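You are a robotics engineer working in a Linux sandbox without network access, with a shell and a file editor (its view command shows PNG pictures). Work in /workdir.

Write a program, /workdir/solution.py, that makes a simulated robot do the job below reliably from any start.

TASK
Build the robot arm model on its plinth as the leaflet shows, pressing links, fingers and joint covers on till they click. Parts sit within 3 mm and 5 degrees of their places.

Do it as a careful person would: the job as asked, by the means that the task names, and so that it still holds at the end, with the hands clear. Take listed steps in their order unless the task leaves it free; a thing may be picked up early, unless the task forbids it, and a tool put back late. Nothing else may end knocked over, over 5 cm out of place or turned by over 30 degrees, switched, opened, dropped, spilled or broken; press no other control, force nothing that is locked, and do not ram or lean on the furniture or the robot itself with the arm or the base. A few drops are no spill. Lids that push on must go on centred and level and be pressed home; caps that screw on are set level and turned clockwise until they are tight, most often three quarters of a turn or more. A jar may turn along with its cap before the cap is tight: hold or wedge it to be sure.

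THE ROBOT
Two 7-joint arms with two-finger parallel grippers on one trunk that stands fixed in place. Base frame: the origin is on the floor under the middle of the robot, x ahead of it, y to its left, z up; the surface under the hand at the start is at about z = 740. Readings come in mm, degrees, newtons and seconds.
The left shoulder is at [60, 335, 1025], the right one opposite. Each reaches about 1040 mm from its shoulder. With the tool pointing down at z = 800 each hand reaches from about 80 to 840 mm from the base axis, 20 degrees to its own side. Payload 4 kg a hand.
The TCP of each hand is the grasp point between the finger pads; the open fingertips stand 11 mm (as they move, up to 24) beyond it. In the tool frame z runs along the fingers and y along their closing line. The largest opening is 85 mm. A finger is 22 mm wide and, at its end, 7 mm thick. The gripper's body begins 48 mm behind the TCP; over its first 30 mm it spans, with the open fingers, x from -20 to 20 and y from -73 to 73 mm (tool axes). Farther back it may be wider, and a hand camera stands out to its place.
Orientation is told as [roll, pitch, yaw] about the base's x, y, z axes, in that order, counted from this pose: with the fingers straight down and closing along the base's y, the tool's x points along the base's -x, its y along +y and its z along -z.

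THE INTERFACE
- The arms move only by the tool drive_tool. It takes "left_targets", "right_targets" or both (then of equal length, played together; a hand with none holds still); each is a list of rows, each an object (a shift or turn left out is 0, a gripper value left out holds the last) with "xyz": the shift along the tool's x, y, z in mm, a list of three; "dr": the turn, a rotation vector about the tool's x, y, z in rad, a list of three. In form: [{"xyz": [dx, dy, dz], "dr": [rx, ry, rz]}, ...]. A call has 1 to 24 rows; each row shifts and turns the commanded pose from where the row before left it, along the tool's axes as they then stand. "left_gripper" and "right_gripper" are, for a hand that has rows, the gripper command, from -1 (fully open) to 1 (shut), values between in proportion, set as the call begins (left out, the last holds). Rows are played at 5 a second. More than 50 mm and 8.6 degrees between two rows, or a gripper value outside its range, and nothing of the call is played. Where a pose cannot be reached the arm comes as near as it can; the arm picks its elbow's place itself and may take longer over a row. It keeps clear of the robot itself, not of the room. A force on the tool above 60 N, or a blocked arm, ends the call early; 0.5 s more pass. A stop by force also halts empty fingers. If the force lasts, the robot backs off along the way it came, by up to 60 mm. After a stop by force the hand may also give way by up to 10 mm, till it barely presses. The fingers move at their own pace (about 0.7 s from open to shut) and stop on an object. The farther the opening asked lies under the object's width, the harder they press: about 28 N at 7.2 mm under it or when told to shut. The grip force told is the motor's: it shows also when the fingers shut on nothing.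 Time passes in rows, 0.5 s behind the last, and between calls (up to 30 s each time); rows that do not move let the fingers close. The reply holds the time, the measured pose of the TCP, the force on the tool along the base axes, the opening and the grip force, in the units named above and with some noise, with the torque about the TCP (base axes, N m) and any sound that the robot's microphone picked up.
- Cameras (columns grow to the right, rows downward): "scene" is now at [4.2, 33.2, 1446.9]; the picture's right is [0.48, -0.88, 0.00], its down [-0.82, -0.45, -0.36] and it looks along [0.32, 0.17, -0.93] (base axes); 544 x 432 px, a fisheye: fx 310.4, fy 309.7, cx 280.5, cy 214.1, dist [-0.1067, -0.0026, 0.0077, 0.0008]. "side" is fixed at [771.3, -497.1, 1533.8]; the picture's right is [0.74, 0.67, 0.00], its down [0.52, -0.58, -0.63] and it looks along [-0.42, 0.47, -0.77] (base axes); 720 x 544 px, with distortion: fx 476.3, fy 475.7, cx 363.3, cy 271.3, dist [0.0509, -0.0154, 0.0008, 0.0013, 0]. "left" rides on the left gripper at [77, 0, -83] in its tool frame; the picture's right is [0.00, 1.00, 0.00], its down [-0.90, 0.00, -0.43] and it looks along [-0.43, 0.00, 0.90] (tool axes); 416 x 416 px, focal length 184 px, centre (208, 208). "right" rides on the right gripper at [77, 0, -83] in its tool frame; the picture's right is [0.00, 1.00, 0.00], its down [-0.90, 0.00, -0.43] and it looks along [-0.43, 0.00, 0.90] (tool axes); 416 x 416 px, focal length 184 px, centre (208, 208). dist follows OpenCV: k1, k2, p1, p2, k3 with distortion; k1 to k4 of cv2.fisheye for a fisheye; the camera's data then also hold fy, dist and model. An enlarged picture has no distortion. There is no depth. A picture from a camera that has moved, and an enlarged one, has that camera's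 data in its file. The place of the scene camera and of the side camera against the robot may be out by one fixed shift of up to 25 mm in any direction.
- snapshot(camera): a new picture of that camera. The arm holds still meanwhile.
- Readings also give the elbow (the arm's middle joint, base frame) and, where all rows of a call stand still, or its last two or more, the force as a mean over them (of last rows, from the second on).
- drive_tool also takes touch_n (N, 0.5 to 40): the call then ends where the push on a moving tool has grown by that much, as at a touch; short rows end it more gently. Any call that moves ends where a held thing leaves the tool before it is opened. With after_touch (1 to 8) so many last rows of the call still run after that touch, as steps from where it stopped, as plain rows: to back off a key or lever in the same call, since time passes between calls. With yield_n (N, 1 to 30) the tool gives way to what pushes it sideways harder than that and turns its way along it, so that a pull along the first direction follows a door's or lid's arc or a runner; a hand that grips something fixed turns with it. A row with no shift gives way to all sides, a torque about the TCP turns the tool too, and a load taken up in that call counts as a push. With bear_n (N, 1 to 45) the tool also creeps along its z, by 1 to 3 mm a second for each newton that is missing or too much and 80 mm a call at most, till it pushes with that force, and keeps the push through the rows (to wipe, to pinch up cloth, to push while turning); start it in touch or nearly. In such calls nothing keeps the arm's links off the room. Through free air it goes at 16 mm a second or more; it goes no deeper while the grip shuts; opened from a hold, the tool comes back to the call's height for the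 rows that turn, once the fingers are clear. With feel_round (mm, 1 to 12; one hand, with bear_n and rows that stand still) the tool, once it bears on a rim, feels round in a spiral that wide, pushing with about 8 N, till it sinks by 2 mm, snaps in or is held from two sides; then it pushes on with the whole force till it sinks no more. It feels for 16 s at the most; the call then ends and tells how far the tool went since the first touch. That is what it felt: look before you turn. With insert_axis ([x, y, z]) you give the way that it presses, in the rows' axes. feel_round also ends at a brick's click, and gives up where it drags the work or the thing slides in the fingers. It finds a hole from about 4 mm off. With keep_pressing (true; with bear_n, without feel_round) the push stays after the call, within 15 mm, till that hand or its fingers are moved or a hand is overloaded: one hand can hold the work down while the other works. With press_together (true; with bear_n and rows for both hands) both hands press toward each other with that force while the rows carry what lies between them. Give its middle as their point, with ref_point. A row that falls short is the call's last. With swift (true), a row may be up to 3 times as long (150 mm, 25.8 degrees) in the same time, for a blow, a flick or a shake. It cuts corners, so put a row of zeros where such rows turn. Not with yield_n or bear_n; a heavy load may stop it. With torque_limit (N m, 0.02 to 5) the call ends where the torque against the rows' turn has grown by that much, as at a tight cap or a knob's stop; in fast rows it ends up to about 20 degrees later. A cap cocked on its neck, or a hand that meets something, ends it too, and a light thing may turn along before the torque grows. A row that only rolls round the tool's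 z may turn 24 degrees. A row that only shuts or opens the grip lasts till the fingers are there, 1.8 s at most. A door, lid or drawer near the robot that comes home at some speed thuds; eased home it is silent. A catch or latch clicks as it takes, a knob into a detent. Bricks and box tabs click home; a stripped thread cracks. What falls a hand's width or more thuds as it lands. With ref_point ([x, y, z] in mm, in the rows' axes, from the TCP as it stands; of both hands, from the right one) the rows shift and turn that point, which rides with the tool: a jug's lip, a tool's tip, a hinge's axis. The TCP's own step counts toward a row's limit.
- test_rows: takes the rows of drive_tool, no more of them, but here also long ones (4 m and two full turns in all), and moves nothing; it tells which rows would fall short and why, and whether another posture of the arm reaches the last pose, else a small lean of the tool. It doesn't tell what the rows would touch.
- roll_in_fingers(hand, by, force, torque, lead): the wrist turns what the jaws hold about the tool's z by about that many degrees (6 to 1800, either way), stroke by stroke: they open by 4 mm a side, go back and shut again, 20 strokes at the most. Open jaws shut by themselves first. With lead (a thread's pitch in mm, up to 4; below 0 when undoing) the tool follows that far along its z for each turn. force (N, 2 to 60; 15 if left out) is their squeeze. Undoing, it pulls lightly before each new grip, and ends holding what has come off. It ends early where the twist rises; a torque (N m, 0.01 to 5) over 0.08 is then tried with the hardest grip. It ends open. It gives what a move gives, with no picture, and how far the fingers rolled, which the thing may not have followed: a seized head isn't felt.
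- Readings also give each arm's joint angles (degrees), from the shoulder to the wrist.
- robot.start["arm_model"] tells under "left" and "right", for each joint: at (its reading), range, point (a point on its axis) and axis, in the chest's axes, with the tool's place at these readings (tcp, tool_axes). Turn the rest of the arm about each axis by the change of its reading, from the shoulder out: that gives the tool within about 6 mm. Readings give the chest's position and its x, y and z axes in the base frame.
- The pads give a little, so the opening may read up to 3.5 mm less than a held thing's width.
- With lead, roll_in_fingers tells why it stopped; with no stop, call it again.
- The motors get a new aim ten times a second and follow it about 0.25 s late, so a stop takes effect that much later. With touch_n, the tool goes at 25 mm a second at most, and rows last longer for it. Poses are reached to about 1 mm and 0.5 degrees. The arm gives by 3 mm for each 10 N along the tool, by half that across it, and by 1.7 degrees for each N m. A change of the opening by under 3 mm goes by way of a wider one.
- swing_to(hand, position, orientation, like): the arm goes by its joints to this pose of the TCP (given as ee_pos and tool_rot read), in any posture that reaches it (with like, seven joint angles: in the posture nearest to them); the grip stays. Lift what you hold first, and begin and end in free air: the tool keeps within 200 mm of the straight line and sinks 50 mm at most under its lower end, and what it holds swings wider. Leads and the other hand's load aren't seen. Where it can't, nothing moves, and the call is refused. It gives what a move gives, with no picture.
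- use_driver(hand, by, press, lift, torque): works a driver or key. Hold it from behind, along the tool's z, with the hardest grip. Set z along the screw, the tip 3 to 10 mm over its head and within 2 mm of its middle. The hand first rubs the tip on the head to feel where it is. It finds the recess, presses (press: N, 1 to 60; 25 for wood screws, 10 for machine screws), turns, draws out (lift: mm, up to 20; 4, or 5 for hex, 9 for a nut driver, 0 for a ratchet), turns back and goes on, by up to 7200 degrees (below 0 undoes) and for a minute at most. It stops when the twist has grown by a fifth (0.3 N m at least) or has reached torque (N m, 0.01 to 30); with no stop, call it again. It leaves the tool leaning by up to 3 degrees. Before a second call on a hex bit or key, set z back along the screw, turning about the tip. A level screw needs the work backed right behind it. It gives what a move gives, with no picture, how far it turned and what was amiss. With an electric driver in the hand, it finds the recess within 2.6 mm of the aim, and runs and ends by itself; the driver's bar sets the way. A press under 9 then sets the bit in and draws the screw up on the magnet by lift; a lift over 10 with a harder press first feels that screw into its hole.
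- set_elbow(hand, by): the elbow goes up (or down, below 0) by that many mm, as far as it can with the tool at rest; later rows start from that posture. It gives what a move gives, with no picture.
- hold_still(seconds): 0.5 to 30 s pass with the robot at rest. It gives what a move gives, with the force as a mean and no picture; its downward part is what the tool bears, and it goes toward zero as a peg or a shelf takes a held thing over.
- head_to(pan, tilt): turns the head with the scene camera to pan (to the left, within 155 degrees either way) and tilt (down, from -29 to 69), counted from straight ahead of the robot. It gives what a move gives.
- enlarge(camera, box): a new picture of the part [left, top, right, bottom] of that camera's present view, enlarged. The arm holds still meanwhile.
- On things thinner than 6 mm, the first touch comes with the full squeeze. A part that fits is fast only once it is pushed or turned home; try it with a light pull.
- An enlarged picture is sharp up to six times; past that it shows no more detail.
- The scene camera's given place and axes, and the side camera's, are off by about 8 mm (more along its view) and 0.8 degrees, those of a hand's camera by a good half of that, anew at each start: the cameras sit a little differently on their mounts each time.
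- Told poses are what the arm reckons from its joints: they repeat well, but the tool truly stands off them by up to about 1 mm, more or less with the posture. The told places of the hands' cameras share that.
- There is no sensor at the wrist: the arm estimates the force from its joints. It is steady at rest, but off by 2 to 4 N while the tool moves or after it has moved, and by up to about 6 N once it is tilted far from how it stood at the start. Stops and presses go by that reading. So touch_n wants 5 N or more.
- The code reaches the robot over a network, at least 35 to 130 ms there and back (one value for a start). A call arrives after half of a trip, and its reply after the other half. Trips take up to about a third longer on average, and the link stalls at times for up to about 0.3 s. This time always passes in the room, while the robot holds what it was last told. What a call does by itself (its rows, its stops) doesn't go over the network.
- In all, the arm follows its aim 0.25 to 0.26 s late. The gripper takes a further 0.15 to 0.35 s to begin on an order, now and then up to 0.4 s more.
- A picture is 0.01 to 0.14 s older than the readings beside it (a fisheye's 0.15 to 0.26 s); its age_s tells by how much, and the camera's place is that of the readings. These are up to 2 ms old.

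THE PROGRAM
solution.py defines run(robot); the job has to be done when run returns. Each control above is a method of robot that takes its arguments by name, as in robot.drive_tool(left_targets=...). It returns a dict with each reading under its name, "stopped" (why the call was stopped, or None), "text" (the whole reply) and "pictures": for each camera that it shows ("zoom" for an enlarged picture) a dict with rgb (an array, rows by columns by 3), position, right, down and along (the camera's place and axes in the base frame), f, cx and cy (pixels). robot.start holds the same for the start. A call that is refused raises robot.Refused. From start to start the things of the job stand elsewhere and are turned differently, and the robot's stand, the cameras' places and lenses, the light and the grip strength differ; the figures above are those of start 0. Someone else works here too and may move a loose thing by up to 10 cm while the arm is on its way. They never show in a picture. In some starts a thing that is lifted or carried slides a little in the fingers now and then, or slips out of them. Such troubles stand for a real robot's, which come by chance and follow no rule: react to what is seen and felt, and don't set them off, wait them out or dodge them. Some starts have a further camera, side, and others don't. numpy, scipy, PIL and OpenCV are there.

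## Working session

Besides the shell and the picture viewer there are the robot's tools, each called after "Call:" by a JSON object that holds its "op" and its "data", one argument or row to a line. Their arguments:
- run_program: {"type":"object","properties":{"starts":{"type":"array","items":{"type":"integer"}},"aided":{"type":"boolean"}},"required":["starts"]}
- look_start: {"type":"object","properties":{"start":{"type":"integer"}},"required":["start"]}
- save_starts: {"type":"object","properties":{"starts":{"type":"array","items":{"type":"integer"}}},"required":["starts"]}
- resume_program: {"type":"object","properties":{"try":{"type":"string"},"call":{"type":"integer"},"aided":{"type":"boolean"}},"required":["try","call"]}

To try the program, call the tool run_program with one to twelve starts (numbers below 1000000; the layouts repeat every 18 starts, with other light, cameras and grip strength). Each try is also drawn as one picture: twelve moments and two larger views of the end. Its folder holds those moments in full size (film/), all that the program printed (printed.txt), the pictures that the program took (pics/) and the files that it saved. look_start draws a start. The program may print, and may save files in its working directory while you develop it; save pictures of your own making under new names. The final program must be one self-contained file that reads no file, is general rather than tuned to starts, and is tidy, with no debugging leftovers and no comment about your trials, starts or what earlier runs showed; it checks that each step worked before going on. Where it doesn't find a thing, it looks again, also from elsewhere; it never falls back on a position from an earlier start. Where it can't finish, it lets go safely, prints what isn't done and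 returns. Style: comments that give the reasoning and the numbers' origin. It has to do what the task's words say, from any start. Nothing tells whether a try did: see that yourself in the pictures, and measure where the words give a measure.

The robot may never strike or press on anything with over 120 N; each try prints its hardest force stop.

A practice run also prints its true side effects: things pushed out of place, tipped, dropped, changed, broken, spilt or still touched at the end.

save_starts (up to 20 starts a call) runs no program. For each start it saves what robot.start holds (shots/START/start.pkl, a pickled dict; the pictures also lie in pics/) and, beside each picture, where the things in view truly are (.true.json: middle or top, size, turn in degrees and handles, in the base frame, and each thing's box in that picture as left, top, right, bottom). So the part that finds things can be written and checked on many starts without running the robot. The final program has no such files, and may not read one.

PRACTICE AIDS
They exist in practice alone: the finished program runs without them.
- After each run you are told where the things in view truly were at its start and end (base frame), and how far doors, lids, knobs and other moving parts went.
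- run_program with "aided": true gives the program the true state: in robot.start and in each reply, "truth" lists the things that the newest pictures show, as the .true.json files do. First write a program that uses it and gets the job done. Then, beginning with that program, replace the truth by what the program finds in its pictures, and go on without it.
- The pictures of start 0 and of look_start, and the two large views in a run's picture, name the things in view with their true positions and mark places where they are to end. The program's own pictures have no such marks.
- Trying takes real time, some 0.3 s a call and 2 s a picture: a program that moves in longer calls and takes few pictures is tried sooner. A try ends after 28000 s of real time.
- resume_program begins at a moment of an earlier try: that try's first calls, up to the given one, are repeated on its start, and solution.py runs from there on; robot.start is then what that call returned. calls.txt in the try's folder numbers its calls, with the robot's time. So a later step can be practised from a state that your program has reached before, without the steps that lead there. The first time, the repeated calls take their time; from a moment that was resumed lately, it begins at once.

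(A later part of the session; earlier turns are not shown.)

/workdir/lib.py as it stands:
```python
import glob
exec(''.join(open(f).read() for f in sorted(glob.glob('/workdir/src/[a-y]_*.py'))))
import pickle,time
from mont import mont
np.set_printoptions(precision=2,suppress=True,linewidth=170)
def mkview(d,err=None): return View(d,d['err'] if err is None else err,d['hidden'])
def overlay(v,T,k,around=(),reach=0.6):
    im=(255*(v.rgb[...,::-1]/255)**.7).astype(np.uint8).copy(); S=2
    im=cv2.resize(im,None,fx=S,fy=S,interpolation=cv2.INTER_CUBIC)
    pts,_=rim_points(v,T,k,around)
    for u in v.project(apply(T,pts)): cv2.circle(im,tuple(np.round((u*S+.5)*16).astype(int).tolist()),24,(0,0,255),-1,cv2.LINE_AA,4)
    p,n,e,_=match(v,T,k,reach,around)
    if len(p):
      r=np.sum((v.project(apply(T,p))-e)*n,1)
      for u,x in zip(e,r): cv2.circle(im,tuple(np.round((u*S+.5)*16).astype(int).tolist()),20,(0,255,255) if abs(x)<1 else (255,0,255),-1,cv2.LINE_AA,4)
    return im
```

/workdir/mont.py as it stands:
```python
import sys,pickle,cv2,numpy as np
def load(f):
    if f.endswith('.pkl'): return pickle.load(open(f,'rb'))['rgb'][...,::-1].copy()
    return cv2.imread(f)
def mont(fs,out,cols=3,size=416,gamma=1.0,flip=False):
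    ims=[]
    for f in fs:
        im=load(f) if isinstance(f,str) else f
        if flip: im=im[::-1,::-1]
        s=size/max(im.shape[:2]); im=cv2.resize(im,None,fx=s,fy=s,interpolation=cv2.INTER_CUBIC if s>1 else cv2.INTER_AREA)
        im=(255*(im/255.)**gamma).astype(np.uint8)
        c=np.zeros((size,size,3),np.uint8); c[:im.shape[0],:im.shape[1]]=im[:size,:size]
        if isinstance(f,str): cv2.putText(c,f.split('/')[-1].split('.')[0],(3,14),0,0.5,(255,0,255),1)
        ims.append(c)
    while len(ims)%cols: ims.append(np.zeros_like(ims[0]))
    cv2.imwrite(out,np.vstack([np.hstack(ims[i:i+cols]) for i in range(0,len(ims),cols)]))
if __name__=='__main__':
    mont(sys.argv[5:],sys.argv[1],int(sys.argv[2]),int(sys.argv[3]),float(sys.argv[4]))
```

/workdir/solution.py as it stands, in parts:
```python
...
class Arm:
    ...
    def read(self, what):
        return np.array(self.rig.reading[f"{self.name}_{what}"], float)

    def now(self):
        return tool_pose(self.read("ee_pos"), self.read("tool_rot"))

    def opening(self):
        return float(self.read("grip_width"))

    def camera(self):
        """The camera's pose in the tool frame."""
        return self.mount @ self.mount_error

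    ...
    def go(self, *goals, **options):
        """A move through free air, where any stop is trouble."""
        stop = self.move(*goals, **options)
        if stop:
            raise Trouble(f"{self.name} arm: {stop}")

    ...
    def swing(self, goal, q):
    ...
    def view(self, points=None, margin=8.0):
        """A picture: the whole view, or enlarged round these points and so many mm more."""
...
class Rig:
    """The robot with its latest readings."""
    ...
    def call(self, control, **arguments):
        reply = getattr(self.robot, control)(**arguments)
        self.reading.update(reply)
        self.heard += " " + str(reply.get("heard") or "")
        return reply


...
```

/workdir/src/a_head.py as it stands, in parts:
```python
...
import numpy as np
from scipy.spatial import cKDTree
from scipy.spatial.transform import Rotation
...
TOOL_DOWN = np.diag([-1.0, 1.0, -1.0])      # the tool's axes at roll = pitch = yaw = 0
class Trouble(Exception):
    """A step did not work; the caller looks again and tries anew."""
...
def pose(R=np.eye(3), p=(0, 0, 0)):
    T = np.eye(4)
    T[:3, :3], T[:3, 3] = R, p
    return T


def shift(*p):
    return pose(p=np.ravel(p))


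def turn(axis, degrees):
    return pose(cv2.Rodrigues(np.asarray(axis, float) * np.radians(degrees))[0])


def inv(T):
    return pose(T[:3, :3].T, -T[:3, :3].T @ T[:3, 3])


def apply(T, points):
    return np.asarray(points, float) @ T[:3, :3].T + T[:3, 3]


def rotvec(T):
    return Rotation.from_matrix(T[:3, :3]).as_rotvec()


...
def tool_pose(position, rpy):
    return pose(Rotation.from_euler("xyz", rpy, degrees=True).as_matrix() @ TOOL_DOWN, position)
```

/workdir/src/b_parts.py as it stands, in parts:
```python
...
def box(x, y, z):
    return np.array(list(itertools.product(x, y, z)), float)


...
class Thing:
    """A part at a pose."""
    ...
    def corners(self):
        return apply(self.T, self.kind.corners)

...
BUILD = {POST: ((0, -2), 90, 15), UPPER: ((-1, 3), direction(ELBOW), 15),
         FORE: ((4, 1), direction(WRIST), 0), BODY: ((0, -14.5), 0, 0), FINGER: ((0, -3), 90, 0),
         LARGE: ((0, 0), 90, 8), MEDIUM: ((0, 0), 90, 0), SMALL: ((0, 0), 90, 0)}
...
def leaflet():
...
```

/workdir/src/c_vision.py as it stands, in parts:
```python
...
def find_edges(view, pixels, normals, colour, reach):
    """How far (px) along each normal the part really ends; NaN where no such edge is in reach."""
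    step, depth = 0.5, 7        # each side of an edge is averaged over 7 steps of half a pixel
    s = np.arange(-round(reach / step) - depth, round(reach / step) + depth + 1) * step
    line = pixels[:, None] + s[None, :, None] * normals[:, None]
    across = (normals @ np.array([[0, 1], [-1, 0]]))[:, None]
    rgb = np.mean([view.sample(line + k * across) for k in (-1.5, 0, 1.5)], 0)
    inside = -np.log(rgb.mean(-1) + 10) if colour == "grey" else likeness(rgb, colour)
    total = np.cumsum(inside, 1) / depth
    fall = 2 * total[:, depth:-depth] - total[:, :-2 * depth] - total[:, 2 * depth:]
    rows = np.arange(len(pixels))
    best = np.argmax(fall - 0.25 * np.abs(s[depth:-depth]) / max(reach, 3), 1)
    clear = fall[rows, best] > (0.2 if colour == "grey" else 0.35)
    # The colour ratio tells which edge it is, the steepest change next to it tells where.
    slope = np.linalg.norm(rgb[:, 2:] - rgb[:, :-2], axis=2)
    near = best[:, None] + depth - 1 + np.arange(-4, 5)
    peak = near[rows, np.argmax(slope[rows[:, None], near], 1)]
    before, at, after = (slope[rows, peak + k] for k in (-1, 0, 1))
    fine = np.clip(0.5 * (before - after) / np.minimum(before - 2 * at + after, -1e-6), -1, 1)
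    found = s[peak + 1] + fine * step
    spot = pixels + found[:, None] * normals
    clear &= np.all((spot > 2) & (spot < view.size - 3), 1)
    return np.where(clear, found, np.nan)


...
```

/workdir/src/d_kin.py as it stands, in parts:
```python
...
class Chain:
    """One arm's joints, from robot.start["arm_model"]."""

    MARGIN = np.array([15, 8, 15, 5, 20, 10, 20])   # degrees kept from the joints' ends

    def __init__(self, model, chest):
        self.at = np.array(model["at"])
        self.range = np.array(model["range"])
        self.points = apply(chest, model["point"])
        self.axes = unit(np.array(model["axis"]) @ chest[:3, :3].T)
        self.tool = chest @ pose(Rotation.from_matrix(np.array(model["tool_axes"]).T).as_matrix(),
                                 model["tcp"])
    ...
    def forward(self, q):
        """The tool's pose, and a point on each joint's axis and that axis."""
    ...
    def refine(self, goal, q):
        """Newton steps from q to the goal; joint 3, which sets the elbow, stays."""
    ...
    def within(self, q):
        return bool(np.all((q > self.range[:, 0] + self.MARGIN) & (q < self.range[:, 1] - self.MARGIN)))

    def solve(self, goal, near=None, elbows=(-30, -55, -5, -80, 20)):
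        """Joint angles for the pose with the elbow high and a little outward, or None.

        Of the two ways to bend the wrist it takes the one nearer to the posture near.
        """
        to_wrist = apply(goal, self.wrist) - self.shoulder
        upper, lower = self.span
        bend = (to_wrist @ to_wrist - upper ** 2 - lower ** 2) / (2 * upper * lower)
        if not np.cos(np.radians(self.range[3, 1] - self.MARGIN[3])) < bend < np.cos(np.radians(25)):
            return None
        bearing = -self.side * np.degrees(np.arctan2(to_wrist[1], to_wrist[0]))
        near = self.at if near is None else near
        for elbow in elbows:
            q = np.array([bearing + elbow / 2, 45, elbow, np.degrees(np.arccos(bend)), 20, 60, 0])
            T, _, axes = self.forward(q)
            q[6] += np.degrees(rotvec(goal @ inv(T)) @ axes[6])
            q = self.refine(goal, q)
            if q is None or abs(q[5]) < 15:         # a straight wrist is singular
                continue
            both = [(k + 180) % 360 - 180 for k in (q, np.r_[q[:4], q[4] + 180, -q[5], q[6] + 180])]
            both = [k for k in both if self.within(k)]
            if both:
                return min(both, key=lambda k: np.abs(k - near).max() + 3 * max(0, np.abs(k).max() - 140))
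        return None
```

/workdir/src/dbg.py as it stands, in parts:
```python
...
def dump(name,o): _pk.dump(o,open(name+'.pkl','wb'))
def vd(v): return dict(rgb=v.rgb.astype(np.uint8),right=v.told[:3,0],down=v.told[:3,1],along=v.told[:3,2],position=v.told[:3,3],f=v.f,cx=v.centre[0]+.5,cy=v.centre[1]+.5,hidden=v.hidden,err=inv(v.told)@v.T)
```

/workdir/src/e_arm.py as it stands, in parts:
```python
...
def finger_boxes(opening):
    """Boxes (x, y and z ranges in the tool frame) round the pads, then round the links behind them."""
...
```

```bash
cd /workdir; cat > tmp/t.py <<'E'
import sys; sys.path.insert(0,'/workdir')
from lib import *
s=pickle.load(open('shots/0/start.pkl','rb'))
class R: start=s
rig=Rig(R)
L,Rr=rig.left.chain,rig.right.chain
Chain.MARGIN=np.array([15, 8, 15, 5, -20, 10, -200])
steps=leaflet()
def brace(step):
    J=step.seat.copy(); back=step.backing.seat
    p=apply(inv(back),J[:3,3]); p[2]=0
    return back@shift(p)@turn(Z,90)@turn(Y,-20)@shift(-11,0,-24)
def unflip(q):
    if q is None: return np.zeros(7)
    if q[5]<0: q=np.r_[q[:4],q[4]-180,-q[5],q[6]+180]
    q[6]%=360
    return q
for x,y in ((480,0),(560,-80),(560,80)):
 M=shift(x,y,740)@turn(Z,180)
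 print(x,y)
 for st in steps:
  print('%14s'%st.name,[tuple(unflip(L.solve(M@st.seat@st.hold.G,elbows=(e,)))[[4,5,6]].round().astype(int).tolist()) for e in (20,-5,-30,-55,-80)], [int(unflip(Rr.solve(M@brace(st),elbows=(e,)))[6]) for e in (20,-5,-30,-55,-80)] if st.host else '')
E
time python3 tmp/t.py
```

```text
480 0
 shoulder post [(-101, 91, 167), (-90, 70, 169), (-77, 48, 166), (-48, 25, 147), (41, 22, 69)] 
     upper arm [(-93, 94, 143), (-81, 73, 142), (-65, 53, 135), (-33, 35, 112), (28, 33, 62)] [167, 165, 158, 131, 68]
       forearm [(-99, 106, 240), (-87, 86, 241), (-74, 66, 238), (-51, 44, 225), (-1, 31, 184)] [152, 149, 143, 124, 76]
  gripper body [(0, 0, 0), (-86, 86, 270), (-78, 63, 267), (-61, 36, 255), (-345, 19, 184)] [163, 163, 160, 150, 0]
  inner finger [(0, 0, 0), (-83, 86, 179), (-73, 62, 174), (-51, 37, 157), (18, 25, 93)] [165, 166, 164, 152, 51]
  outer finger [(0, 0, 0), (-83, 85, 185), (-75, 61, 180), (-54, 33, 163), (30, 23, 84)] [171, 172, 171, 165, 0]
   small cover [(0, 0, 0), (-83, 86, 178), (-76, 64, 174), (-59, 38, 161), (9, 21, 97)] [163, 163, 160, 150, 0]
  medium cover [(-98, 107, 162), (-85, 87, 162), (-71, 67, 158), (-48, 46, 144), (-1, 33, 105)] [152, 149, 143, 124, 76]
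   large cover [(-98, 100, 171), (-86, 78, 172), (-71, 55, 167), (-41, 33, 146), (28, 29, 87)] [167, 165, 158, 131, 68]
560 -80
 shoulder post [(-107, 85, 150), (-92, 67, 153), (-74, 48, 150), (-43, 30, 133), (22, 25, 84)] 
     upper arm [(-100, 89, 126), (-83, 72, 126), (-63, 55, 121), (-32, 40, 103), (15, 37, 70)] [155, 151, 140, 117, 86]
       forearm [(-110, 100, 224), (-93, 83, 228), (-76, 65, 226), (-51, 47, 216), (-10, 36, 188)] [142, 138, 129, 111, 85]
  gripper body [(-107, 104, 252), (-96, 84, 256), (-84, 63, 257), (-66, 39, 249), (-8, 20, 202)] [155, 151, 143, 124, 81]
  inner finger [(-106, 105, 162), (-93, 85, 166), (-80, 63, 164), (-58, 40, 153), (-2, 25, 108)] [156, 153, 144, 124, 79]
  outer finger [(-105, 106, 168), (-94, 85, 171), (-83, 63, 171), (-63, 38, 161), (3, 20, 106)] [161, 158, 150, 129, 76]
   small cover [(-104, 104, 162), (-94, 85, 165), (-83, 64, 165), (-64, 40, 156), (-9, 21, 111)] [155, 151, 143, 124, 81]
  medium cover [(-109, 100, 146), (-92, 83, 149), (-74, 66, 147), (-50, 48, 136), (-9, 37, 109)] [142, 138, 129, 111, 85]
   large cover [(-107, 94, 154), (-91, 76, 157), (-73, 56, 154), (-44, 38, 139), (11, 30, 99)] [155, 151, 140, 117, 86]
560 80
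 shoulder post [(-92, 93, 156), (-77, 74, 154), (-58, 57, 146), (-26, 42, 125), (21, 40, 89)] 
     upper arm [(-86, 98, 132), (-70, 80, 128), (-49, 65, 118), (-21, 53, 100), (17, 52, 72)] [151, 151, 145, 123, 76]
       forearm [(0, 0, 0), (-79, 91, 227), (-61, 74, 221), (-37, 59, 207), (-2, 52, 183)] [137, 136, 129, 112, 76]
  gripper body [(0, 0, 0), (-76, 89, 254), (-63, 70, 247), (-40, 50, 230), (-357, 40, 192)] [149, 150, 147, 134, 63]
  inner finger [(0, 0, 0), (-74, 90, 163), (-59, 71, 154), (-35, 53, 136), (6, 46, 102)] [150, 151, 149, 134, 60]
  outer finger [(0, 0, 0), (-73, 89, 168), (-59, 69, 159), (-35, 50, 139), (10, 42, 99)] [154, 157, 157, 147, 0]
   small cover [(0, 0, 0), (-74, 90, 162), (-61, 71, 155), (-40, 53, 138), (1, 43, 102)] [149, 150, 147, 134, 63]
  medium cover [(0, 0, 0), (-78, 92, 147), (-60, 76, 141), (-36, 61, 128), (-2, 54, 104)] [137, 136, 129, 112, 76]
   large cover [(-91, 102, 159), (-75, 82, 156), (-56, 65, 148), (-26, 50, 129), (15, 47, 98)] [151, 151, 145, 123, 76]
real	0m0.900s
user	0m1.022s
sys	0m0.059s
```

```bash
cd /workdir; python3 - <<'E'
s=open('src/d_kin.py').read()
a=s.index('    def solve(')
s=s[:a]+'''    def solve(self, goal):
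        """Joint angles for the pose with the elbow high and outward, or None.

        The wrist is bent the way it is at the start, so no move has to pass its straight posture.
        """
        to_wrist = apply(goal, self.wrist) - self.shoulder
        upper, lower = self.span
        bend = (to_wrist @ to_wrist - upper ** 2 - lower ** 2) / (2 * upper * lower)
        if not np.cos(np.radians(self.range[3, 1] - self.MARGIN[3])) < bend < np.cos(np.radians(25)):
            return None
        bearing = -self.side * np.degrees(np.arctan2(to_wrist[1], to_wrist[0]))
        for elbow in (-45, -62, -20, -78, 5):
            q = np.array([bearing + elbow / 2, 45, elbow, np.degrees(np.arccos(bend)), 20, 60, 0])
            T, _, axes = self.forward(q)
            q[6] += np.degrees(rotvec(goal @ inv(T)) @ axes[6])
            q = self.refine(goal, q)
            if q is None:
                continue
            if q[5] < 0:
                q = np.r_[q[:4], q[4] + 180, -q[5], q[6] + 180]
            q = (q + 180) % 360 - 180
            if q[5] > 18 and self.within(q):
                return q
        return None
'''
s=s.replace("MARGIN = np.array([15, 8, 15, 5, 20, 10, 20])","MARGIN = np.array([15, 8, 15, 5, 20, 8, 14])")
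open('src/d_kin.py','w').write(s)
s=open('src/b_parts.py').read()
s=s.replace("BODY: ((0, -14.5), 0, 0)","BODY: ((0, -14.5), 180, 0)")
open('src/b_parts.py','w').write(s)
s=open('src/c_vision.py').read()
s=s.replace("-np.log(rgb.mean(-1) + 10)","-np.log(rgb.max(-1) + 10)")
open('src/c_vision.py','w').write(s)
E
cat > src/f_room.py <<'E'


# --------------------------------------------------------------------------------------
# The room: what is where, and ways for an arm that touch nothing
# --------------------------------------------------------------------------------------

class Room:
    def __init__(self):
        self.level = 740.0          # the table's height as the task gives it; measured later
        self.outline = None         # the table's top
        self.tall = []              # the corners of tall things that are no part of the kit
        self.low = []               # and of low ones
        self.loose = []             # the parts that lie about
        self.plinth = None
        self.built = []             # the steps that are done

    def placed(self, step):
        return Thing(step.kind, self.plinth.T @ step.seat)

    def model(self):
        return [self.plinth, *map(self.placed, self.built)] if self.plinth else []

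    def things(self, but=()):
        return [thing for thing in self.loose + self.model() if thing not in but]

    def pieces(self, but=()):
        return [piece for thing in self.things(but) for piece in thing.pieces()]

    def points(self, but=()):
        return np.vstack([np.zeros((1, 3)), *(thing.points() for thing in self.things(but)),
                          *map(skin, self.tall + self.low)])

    def inside(self, point):
        """How far a point is from the table's edge; below 0 it is off the table."""
        return cv2.pointPolygonTest(self.outline, (float(point[0]), float(point[1])), True)


def skin(corners, gap=12.0):
    """Points at most about gap mm apart over the convex hull of the corners."""
    points = []
    for a, b, c in corners[ConvexHull(corners).simplices]:
        n = int(np.linalg.norm([a - b, b - c, c - a], axis=1).max() / gap) + 1
        i, j = np.triu_indices(n + 1)
        points.append(a + np.outer(i, b - a) / n + np.outer(n - j, c - a) / n)
    points = np.vstack(points)
    return points[np.unique(np.round(points / (0.7 * gap)), axis=0, return_index=True)[1]]


def to_segment(points, a, b):
    along = np.clip((points - a) @ (b - a) / ((b - a) @ (b - a)), 0, 1)
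    return np.linalg.norm(points - a - along[:, None] * (b - a), axis=1)


def limbs(chain, q):
    """The tool's pose, and the ends and the radius of each limb."""
    T, joints, _ = chain.forward(q)
    ends = [apply(T, (0, 0, -185)), joints[5], joints[3], joints[1]]
    return T, list(zip(ends, ends[1:], LIMBS))


def balls(arm, q):
    """Balls (x, y, z, radius) that together hold an arm at these joint angles, with its load."""
    T, parts = limbs(arm.chain, q)
    found = [np.c_[np.linspace(a, b, 12), np.full(12, radius + 3)] for a, b, radius in parts]
    for ranges in np.vstack([finger_boxes(arm.opening()), HAND]):
        grid = box(*(np.linspace(a, b, int((b - a) / 22) + 2) for a, b in ranges))
        found.append(np.c_[apply(T, grid), np.full(len(grid), 3)])
    if arm.load:
        points = apply(T, arm.load.points()[::3])
        found.append(np.c_[points, np.zeros(len(points))])
    return np.vstack(found)


class Space:
    """The free space for one arm, as things stand now."""

    def __init__(self, room, arm, but=(), more=(), alone=False):
        """Leaves out the things in but, adds those in more; if alone, the other arm is left out."""
        self.room, self.arm, self.chain = room, arm, arm.chain
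        points = np.vstack([room.points(but), *(thing.points() for thing in more)])
        self.balls = np.c_[points, np.zeros(len(points))]
        if not alone:
            other = arm.rig.left if arm is arm.rig.right else arm.rig.right
            self.balls = np.vstack([self.balls, balls(other, other.joints())])
        self.tree = cKDTree(self.balls[:, :3])

    def gap(self, q, opening, load=None, at_table=False):
        """The least distance (mm) from the arm to anything; at_table, the pads may be on the table."""
        T, parts = limbs(self.chain, q)
        points, radii = self.balls[:, :3], self.balls[:, 3]
        boxes = np.vstack([finger_boxes(opening), HAND])
        local = apply(inv(T), points)
        near = np.linalg.norm(local - (0, 0, -80), axis=1) < 260
        outside = np.abs(local[near, None] - boxes.mean(2)) - np.ptp(boxes, axis=2) / 2
        gaps = [100.0, *(np.linalg.norm(np.maximum(outside, 0), axis=2).min(1) - radii[near])]
        lowest = T[2, 3] + (boxes * T[2, :3, None]).min(2).sum(1)
        gaps += list(lowest[2 * at_table:] - self.room.level)
        for a, b, radius in parts:
            gaps += [np.min(to_segment(points, a, b) - radii) - radius,
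                     min(a[2], b[2]) - radius - self.room.level]
        if load:
            held = apply(T @ load.T, load.kind.points[::3])
            distance, nearest = self.tree.query(held)
            gaps += [np.min(distance - radii[nearest]), held[:, 2].min() - self.room.level]
        return min(gaps)

    def reach(self, goal, opening, least, **options):
        """Joint angles for the pose if the arm keeps that far from everything there, else None."""
        q = self.chain.solve(goal)
        return q if q is not None and self.gap(q, opening, **options) >= least else None

    def free(self, a, b, least):
        """Whether the straight way between two postures keeps that gap, and a load over the table."""
        lever = np.array([950, 950, 650, 700, 400, 400, 150])       # mm from each axis, at most
        length, load = np.abs(np.radians(b - a)) @ lever, self.arm.load
        edge = [self.room.inside(self.chain.forward(q)[0][:3, 3]) for q in (a, b)] if load else []
        done = 0.0
        while done < length:
            q = a + (b - a) * done / length
            gap = self.gap(q, self.arm.opening(), load)
            if gap < least:
                return False
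            if load and self.room.inside(self.chain.forward(q)[0][:3, 3]) < min(*edge, 60) - 10:
                return False
            done += gap - least + 10
        return True

    def route(self, end):
        """Postures that lead to the end: straight if that is free, else up and over."""
        start = self.arm.joints()
        least = min(18, *(self.gap(q, self.arm.opening(), self.arm.load) - 3 for q in (start, end)))

        def ways_out(q):
            T = self.chain.forward(q)[0]
            yield q
            for up, back in ((50, 0), (50, 60), (130, 0), (130, 90), (230, 40)):
                k = self.chain.refine(shift(0, 0, up) @ T @ shift(0, 0, -back), q)
                if k is not None and self.chain.within(k) and self.free(q, k, least):
                    yield k

        if self.free(start, end, least):
            return [end]
        pairs = sorted(itertools.product(enumerate(ways_out(start)), enumerate(ways_out(end))),
                       key=lambda pair: pair[0][0] + pair[1][0])
        for (i, a), (j, b) in pairs[1:]:
            if self.free(a, b, least):
                return [a] * (i > 0) + [b] * (j > 0) + [end]
        for y in (150, 300, 0):
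            via = self.chain.solve(tool_pose((420, y * self.chain.side, self.room.level + 320), (0, 0, 0)))
            for (i, a), (j, b) in pairs if via is not None else ():
                for via[6] in (a[6], b[6], (a[6] + b[6]) / 2):
                    if self.free(a, via, least) and self.free(via, b, least):
                        return [a] * (i > 0) + [via] + [b] * (j > 0) + [end]
        raise Trouble(f"no free way for the {self.arm.name} arm")

    def travel(self, goal, q=None):
        """Brings the tool to the goal through free air."""
        q = self.chain.solve(goal) if q is None else q
        if q is None:
            raise Trouble(f"a pose is out of the {self.arm.name} arm's reach")
        here = self.arm.joints()
        for there in self.route(q):
            # In short swings the robot has no cause to leave the way that was checked.
            n = int(np.abs(there - here)[:6].max() / 50) + 1
            for k in np.linspace(here, there, n + 1)[1:]:
                self.arm.swing(self.chain.forward(k)[0], k)
            here = there
        self.arm.aim = self.chain.forward(q)[0]
E
sed -i 's/^from scipy.spatial import cKDTree/from scipy.spatial import ConvexHull, cKDTree/' src/a_head.py
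cat > tmp/x.py <<'E'
def look_pose(arm,target,dist,yaw,lean):
    cam=shift(target)@turn(Z,yaw)@turn(Y,-lean)@pose(np.array([Y,X,-Z]).T)@shift(0,0,-dist)
    return cam@inv(arm.camera())
def run(robot):
    rig=Rig(robot); room=Room(); out={}
    for arm in (rig.left,rig.right):
        Space(room,arm).travel(tool_pose((380,420*arm.chain.side,1080),(0,0,0)))
    r=rig.call('head_to',pan=0,tilt=60)
    r=rig.call('snapshot',camera='scene'); out['scene']=r['pictures']['scene']
    out['tiles']=[]
    for v in (70,200):
        for u in (70,197,324):
            out['tiles'].append(rig.call('enlarge',camera='scene',box=[u,v,u+150,v+150])['pictures']['zoom'])
    for arm in (rig.left,rig.right):
        G=shift(400,130*arm.chain.side,1050)@turn(Y,-50)@turn(Z,180)@pose(TOOL_DOWN)
        if arm.chain.solve(G) is None: print('no ik'); continue
        Space(room,arm).travel(G); vs=[]
        for dy,dz in ((0,0),(30,0),(60,10),(60,45)):
            arm.go(shift(0,dy*arm.chain.side,dz)@G,rest=3); vs.append(vd(arm.view()))
        out[arm.name]=vs
        Space(room,arm).travel(tool_pose((380,420*arm.chain.side,1080),(0,0,0)))
    out['truth']=rig.truth
    dump('data',out)
E
cat > mk.sh <<'E'
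#!/bin/bash
# mk.sh test.py : dev solution = src + logging + test main
cat src/[a-y]_*.py src/dbg.py $1 > solution.py
E
chmod +x mk.sh; ./mk.sh tmp/x.py; python3 - <<'E'
import sys; sys.path.insert(0,'/workdir')
from lib import *
s=pickle.load(open('shots/0/start.pkl','rb'))
class R: start=s
rig=Rig(R); room=Room()
for arm in (rig.left,rig.right):
  for yw in (180,150,210,90,-90):
    G=shift(400,130*arm.chain.side,1050)@turn(Y,-50)@turn(Z,yw)@pose(TOOL_DOWN); print(yw,arm.chain.solve(G))
  t=time.time(); print(Space(room,arm).route(arm.chain.solve(tool_pose((380,420*arm.chain.side,1080),(0,0,0)))),time.time()-t)
E
```

```text
180 [  14.92   -2.48  -45.    130.21   66.46   44.49 -107.69]
150 [ 14.94  -2.48 -45.   130.21  66.47  44.5  -77.71]
210 [  14.9    -2.5   -45.    130.21   66.45   44.47 -137.66]
90 [ 14.95  -2.47 -45.   130.23  66.5   44.5  -17.75]
-90 [ 67.7   -2.99   5.   131.51  67.63  47.65 160.36]Traceback (most recent call last):
  File "<stdin>", line 9, in <module>
  File "<string>", line 728, in route
  File "<string>", line 728, in <genexpr>
  File "<string>", line 686, in gap
  File "<string>", line 653, in limbs
  File "<string>", line 417, in forward
TypeError: unsupported operand type(s) for -: 'NoneType' and 'float'
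```

```bash
cd /workdir; sed -i 's/(380,420\*arm.chain.side,1080)/(430,420*arm.chain.side,1060)/g' tmp/x.py; ./mk.sh tmp/x.py; python3 - <<'E'
import sys; sys.path.insert(0,'/workdir')
from lib import *
s=pickle.load(open('shots/0/start.pkl','rb'))
class R: start=s
rig=Rig(R); room=Room()
for arm in (rig.left,rig.right):
  for x in (380,400,430):
    print(arm.chain.solve(tool_pose((x,420*arm.chain.side,1060),(0,0,0))))
  G=shift(400,130*arm.chain.side,1050)@turn(Y,-50)@turn(Z,180)@pose(TOOL_DOWN); print(arm.chain.solve(G))
  t=time.time(); print(Space(room,arm).route(arm.chain.solve(tool_pose((430,420*arm.chain.side,1060),(0,0,0)))),time.time()-t)
E
```

```text
None
None
None
[  14.92   -2.48  -45.    130.21   66.46   44.49 -107.69]Traceback (most recent call last):
  File "<stdin>", line 10, in <module>
  File "<string>", line 728, in route
  File "<string>", line 728, in <genexpr>
  File "<string>", line 686, in gap
  File "<string>", line 653, in limbs
  File "<string>", line 417, in forward
TypeError: unsupported operand type(s) for -: 'NoneType' and 'float'
```

```bash
cd /workdir; python3 - <<'E'
import sys; sys.path.insert(0,'/workdir')
from lib import *
s=pickle.load(open('shots/0/start.pkl','rb'))
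class R: start=s
rig=Rig(R); room=Room()
for arm in (rig.left,rig.right):
  for yw in (-90,90,180):
    q=arm.chain.solve(tool_pose((420,400*arm.chain.side,1060),(0,0,yw))); print(yw,q, None if q is None else arm.chain.forward(q)[1][3])
E
```

```text
-90 [-47.66  12.5  -45.    93.75   9.02  77.49 -88.61] [ 112.96  399.05 1436.43]
90 [-47.67  12.47 -45.    93.78   8.99  77.48  91.4 ] [ 112.8   398.87 1436.48]
180 [-47.64  12.5  -45.    93.76   9.01  77.49   1.37] [ 112.96  399.   1436.44]
-90 [-47.8   12.44 -45.    93.83   8.97  77.46  91.49] [ 112.77 -398.53 1436.6 ]
90 [-47.77  12.45 -45.    93.82   8.98  77.47 -88.55] [ 112.88 -398.57 1436.58]
180 [-47.79  12.43 -45.    93.84   8.97  77.46   1.47] [ 112.76 -398.48 1436.61]
```

```bash
cd /workdir; sed -i 's/tool_pose((430,420\*arm.chain.side,1060),(0,0,0))/tool_pose((420,400*arm.chain.side,1060),(0,0,90*arm.chain.side))/g' tmp/x.py; sed -i 's/self.room.level + 320), (0, 0, 0)))/self.room.level + 320), (0, 0, 180)))/' src/f_room.py; ./mk.sh tmp/x.py
```

```text
(no output)
```

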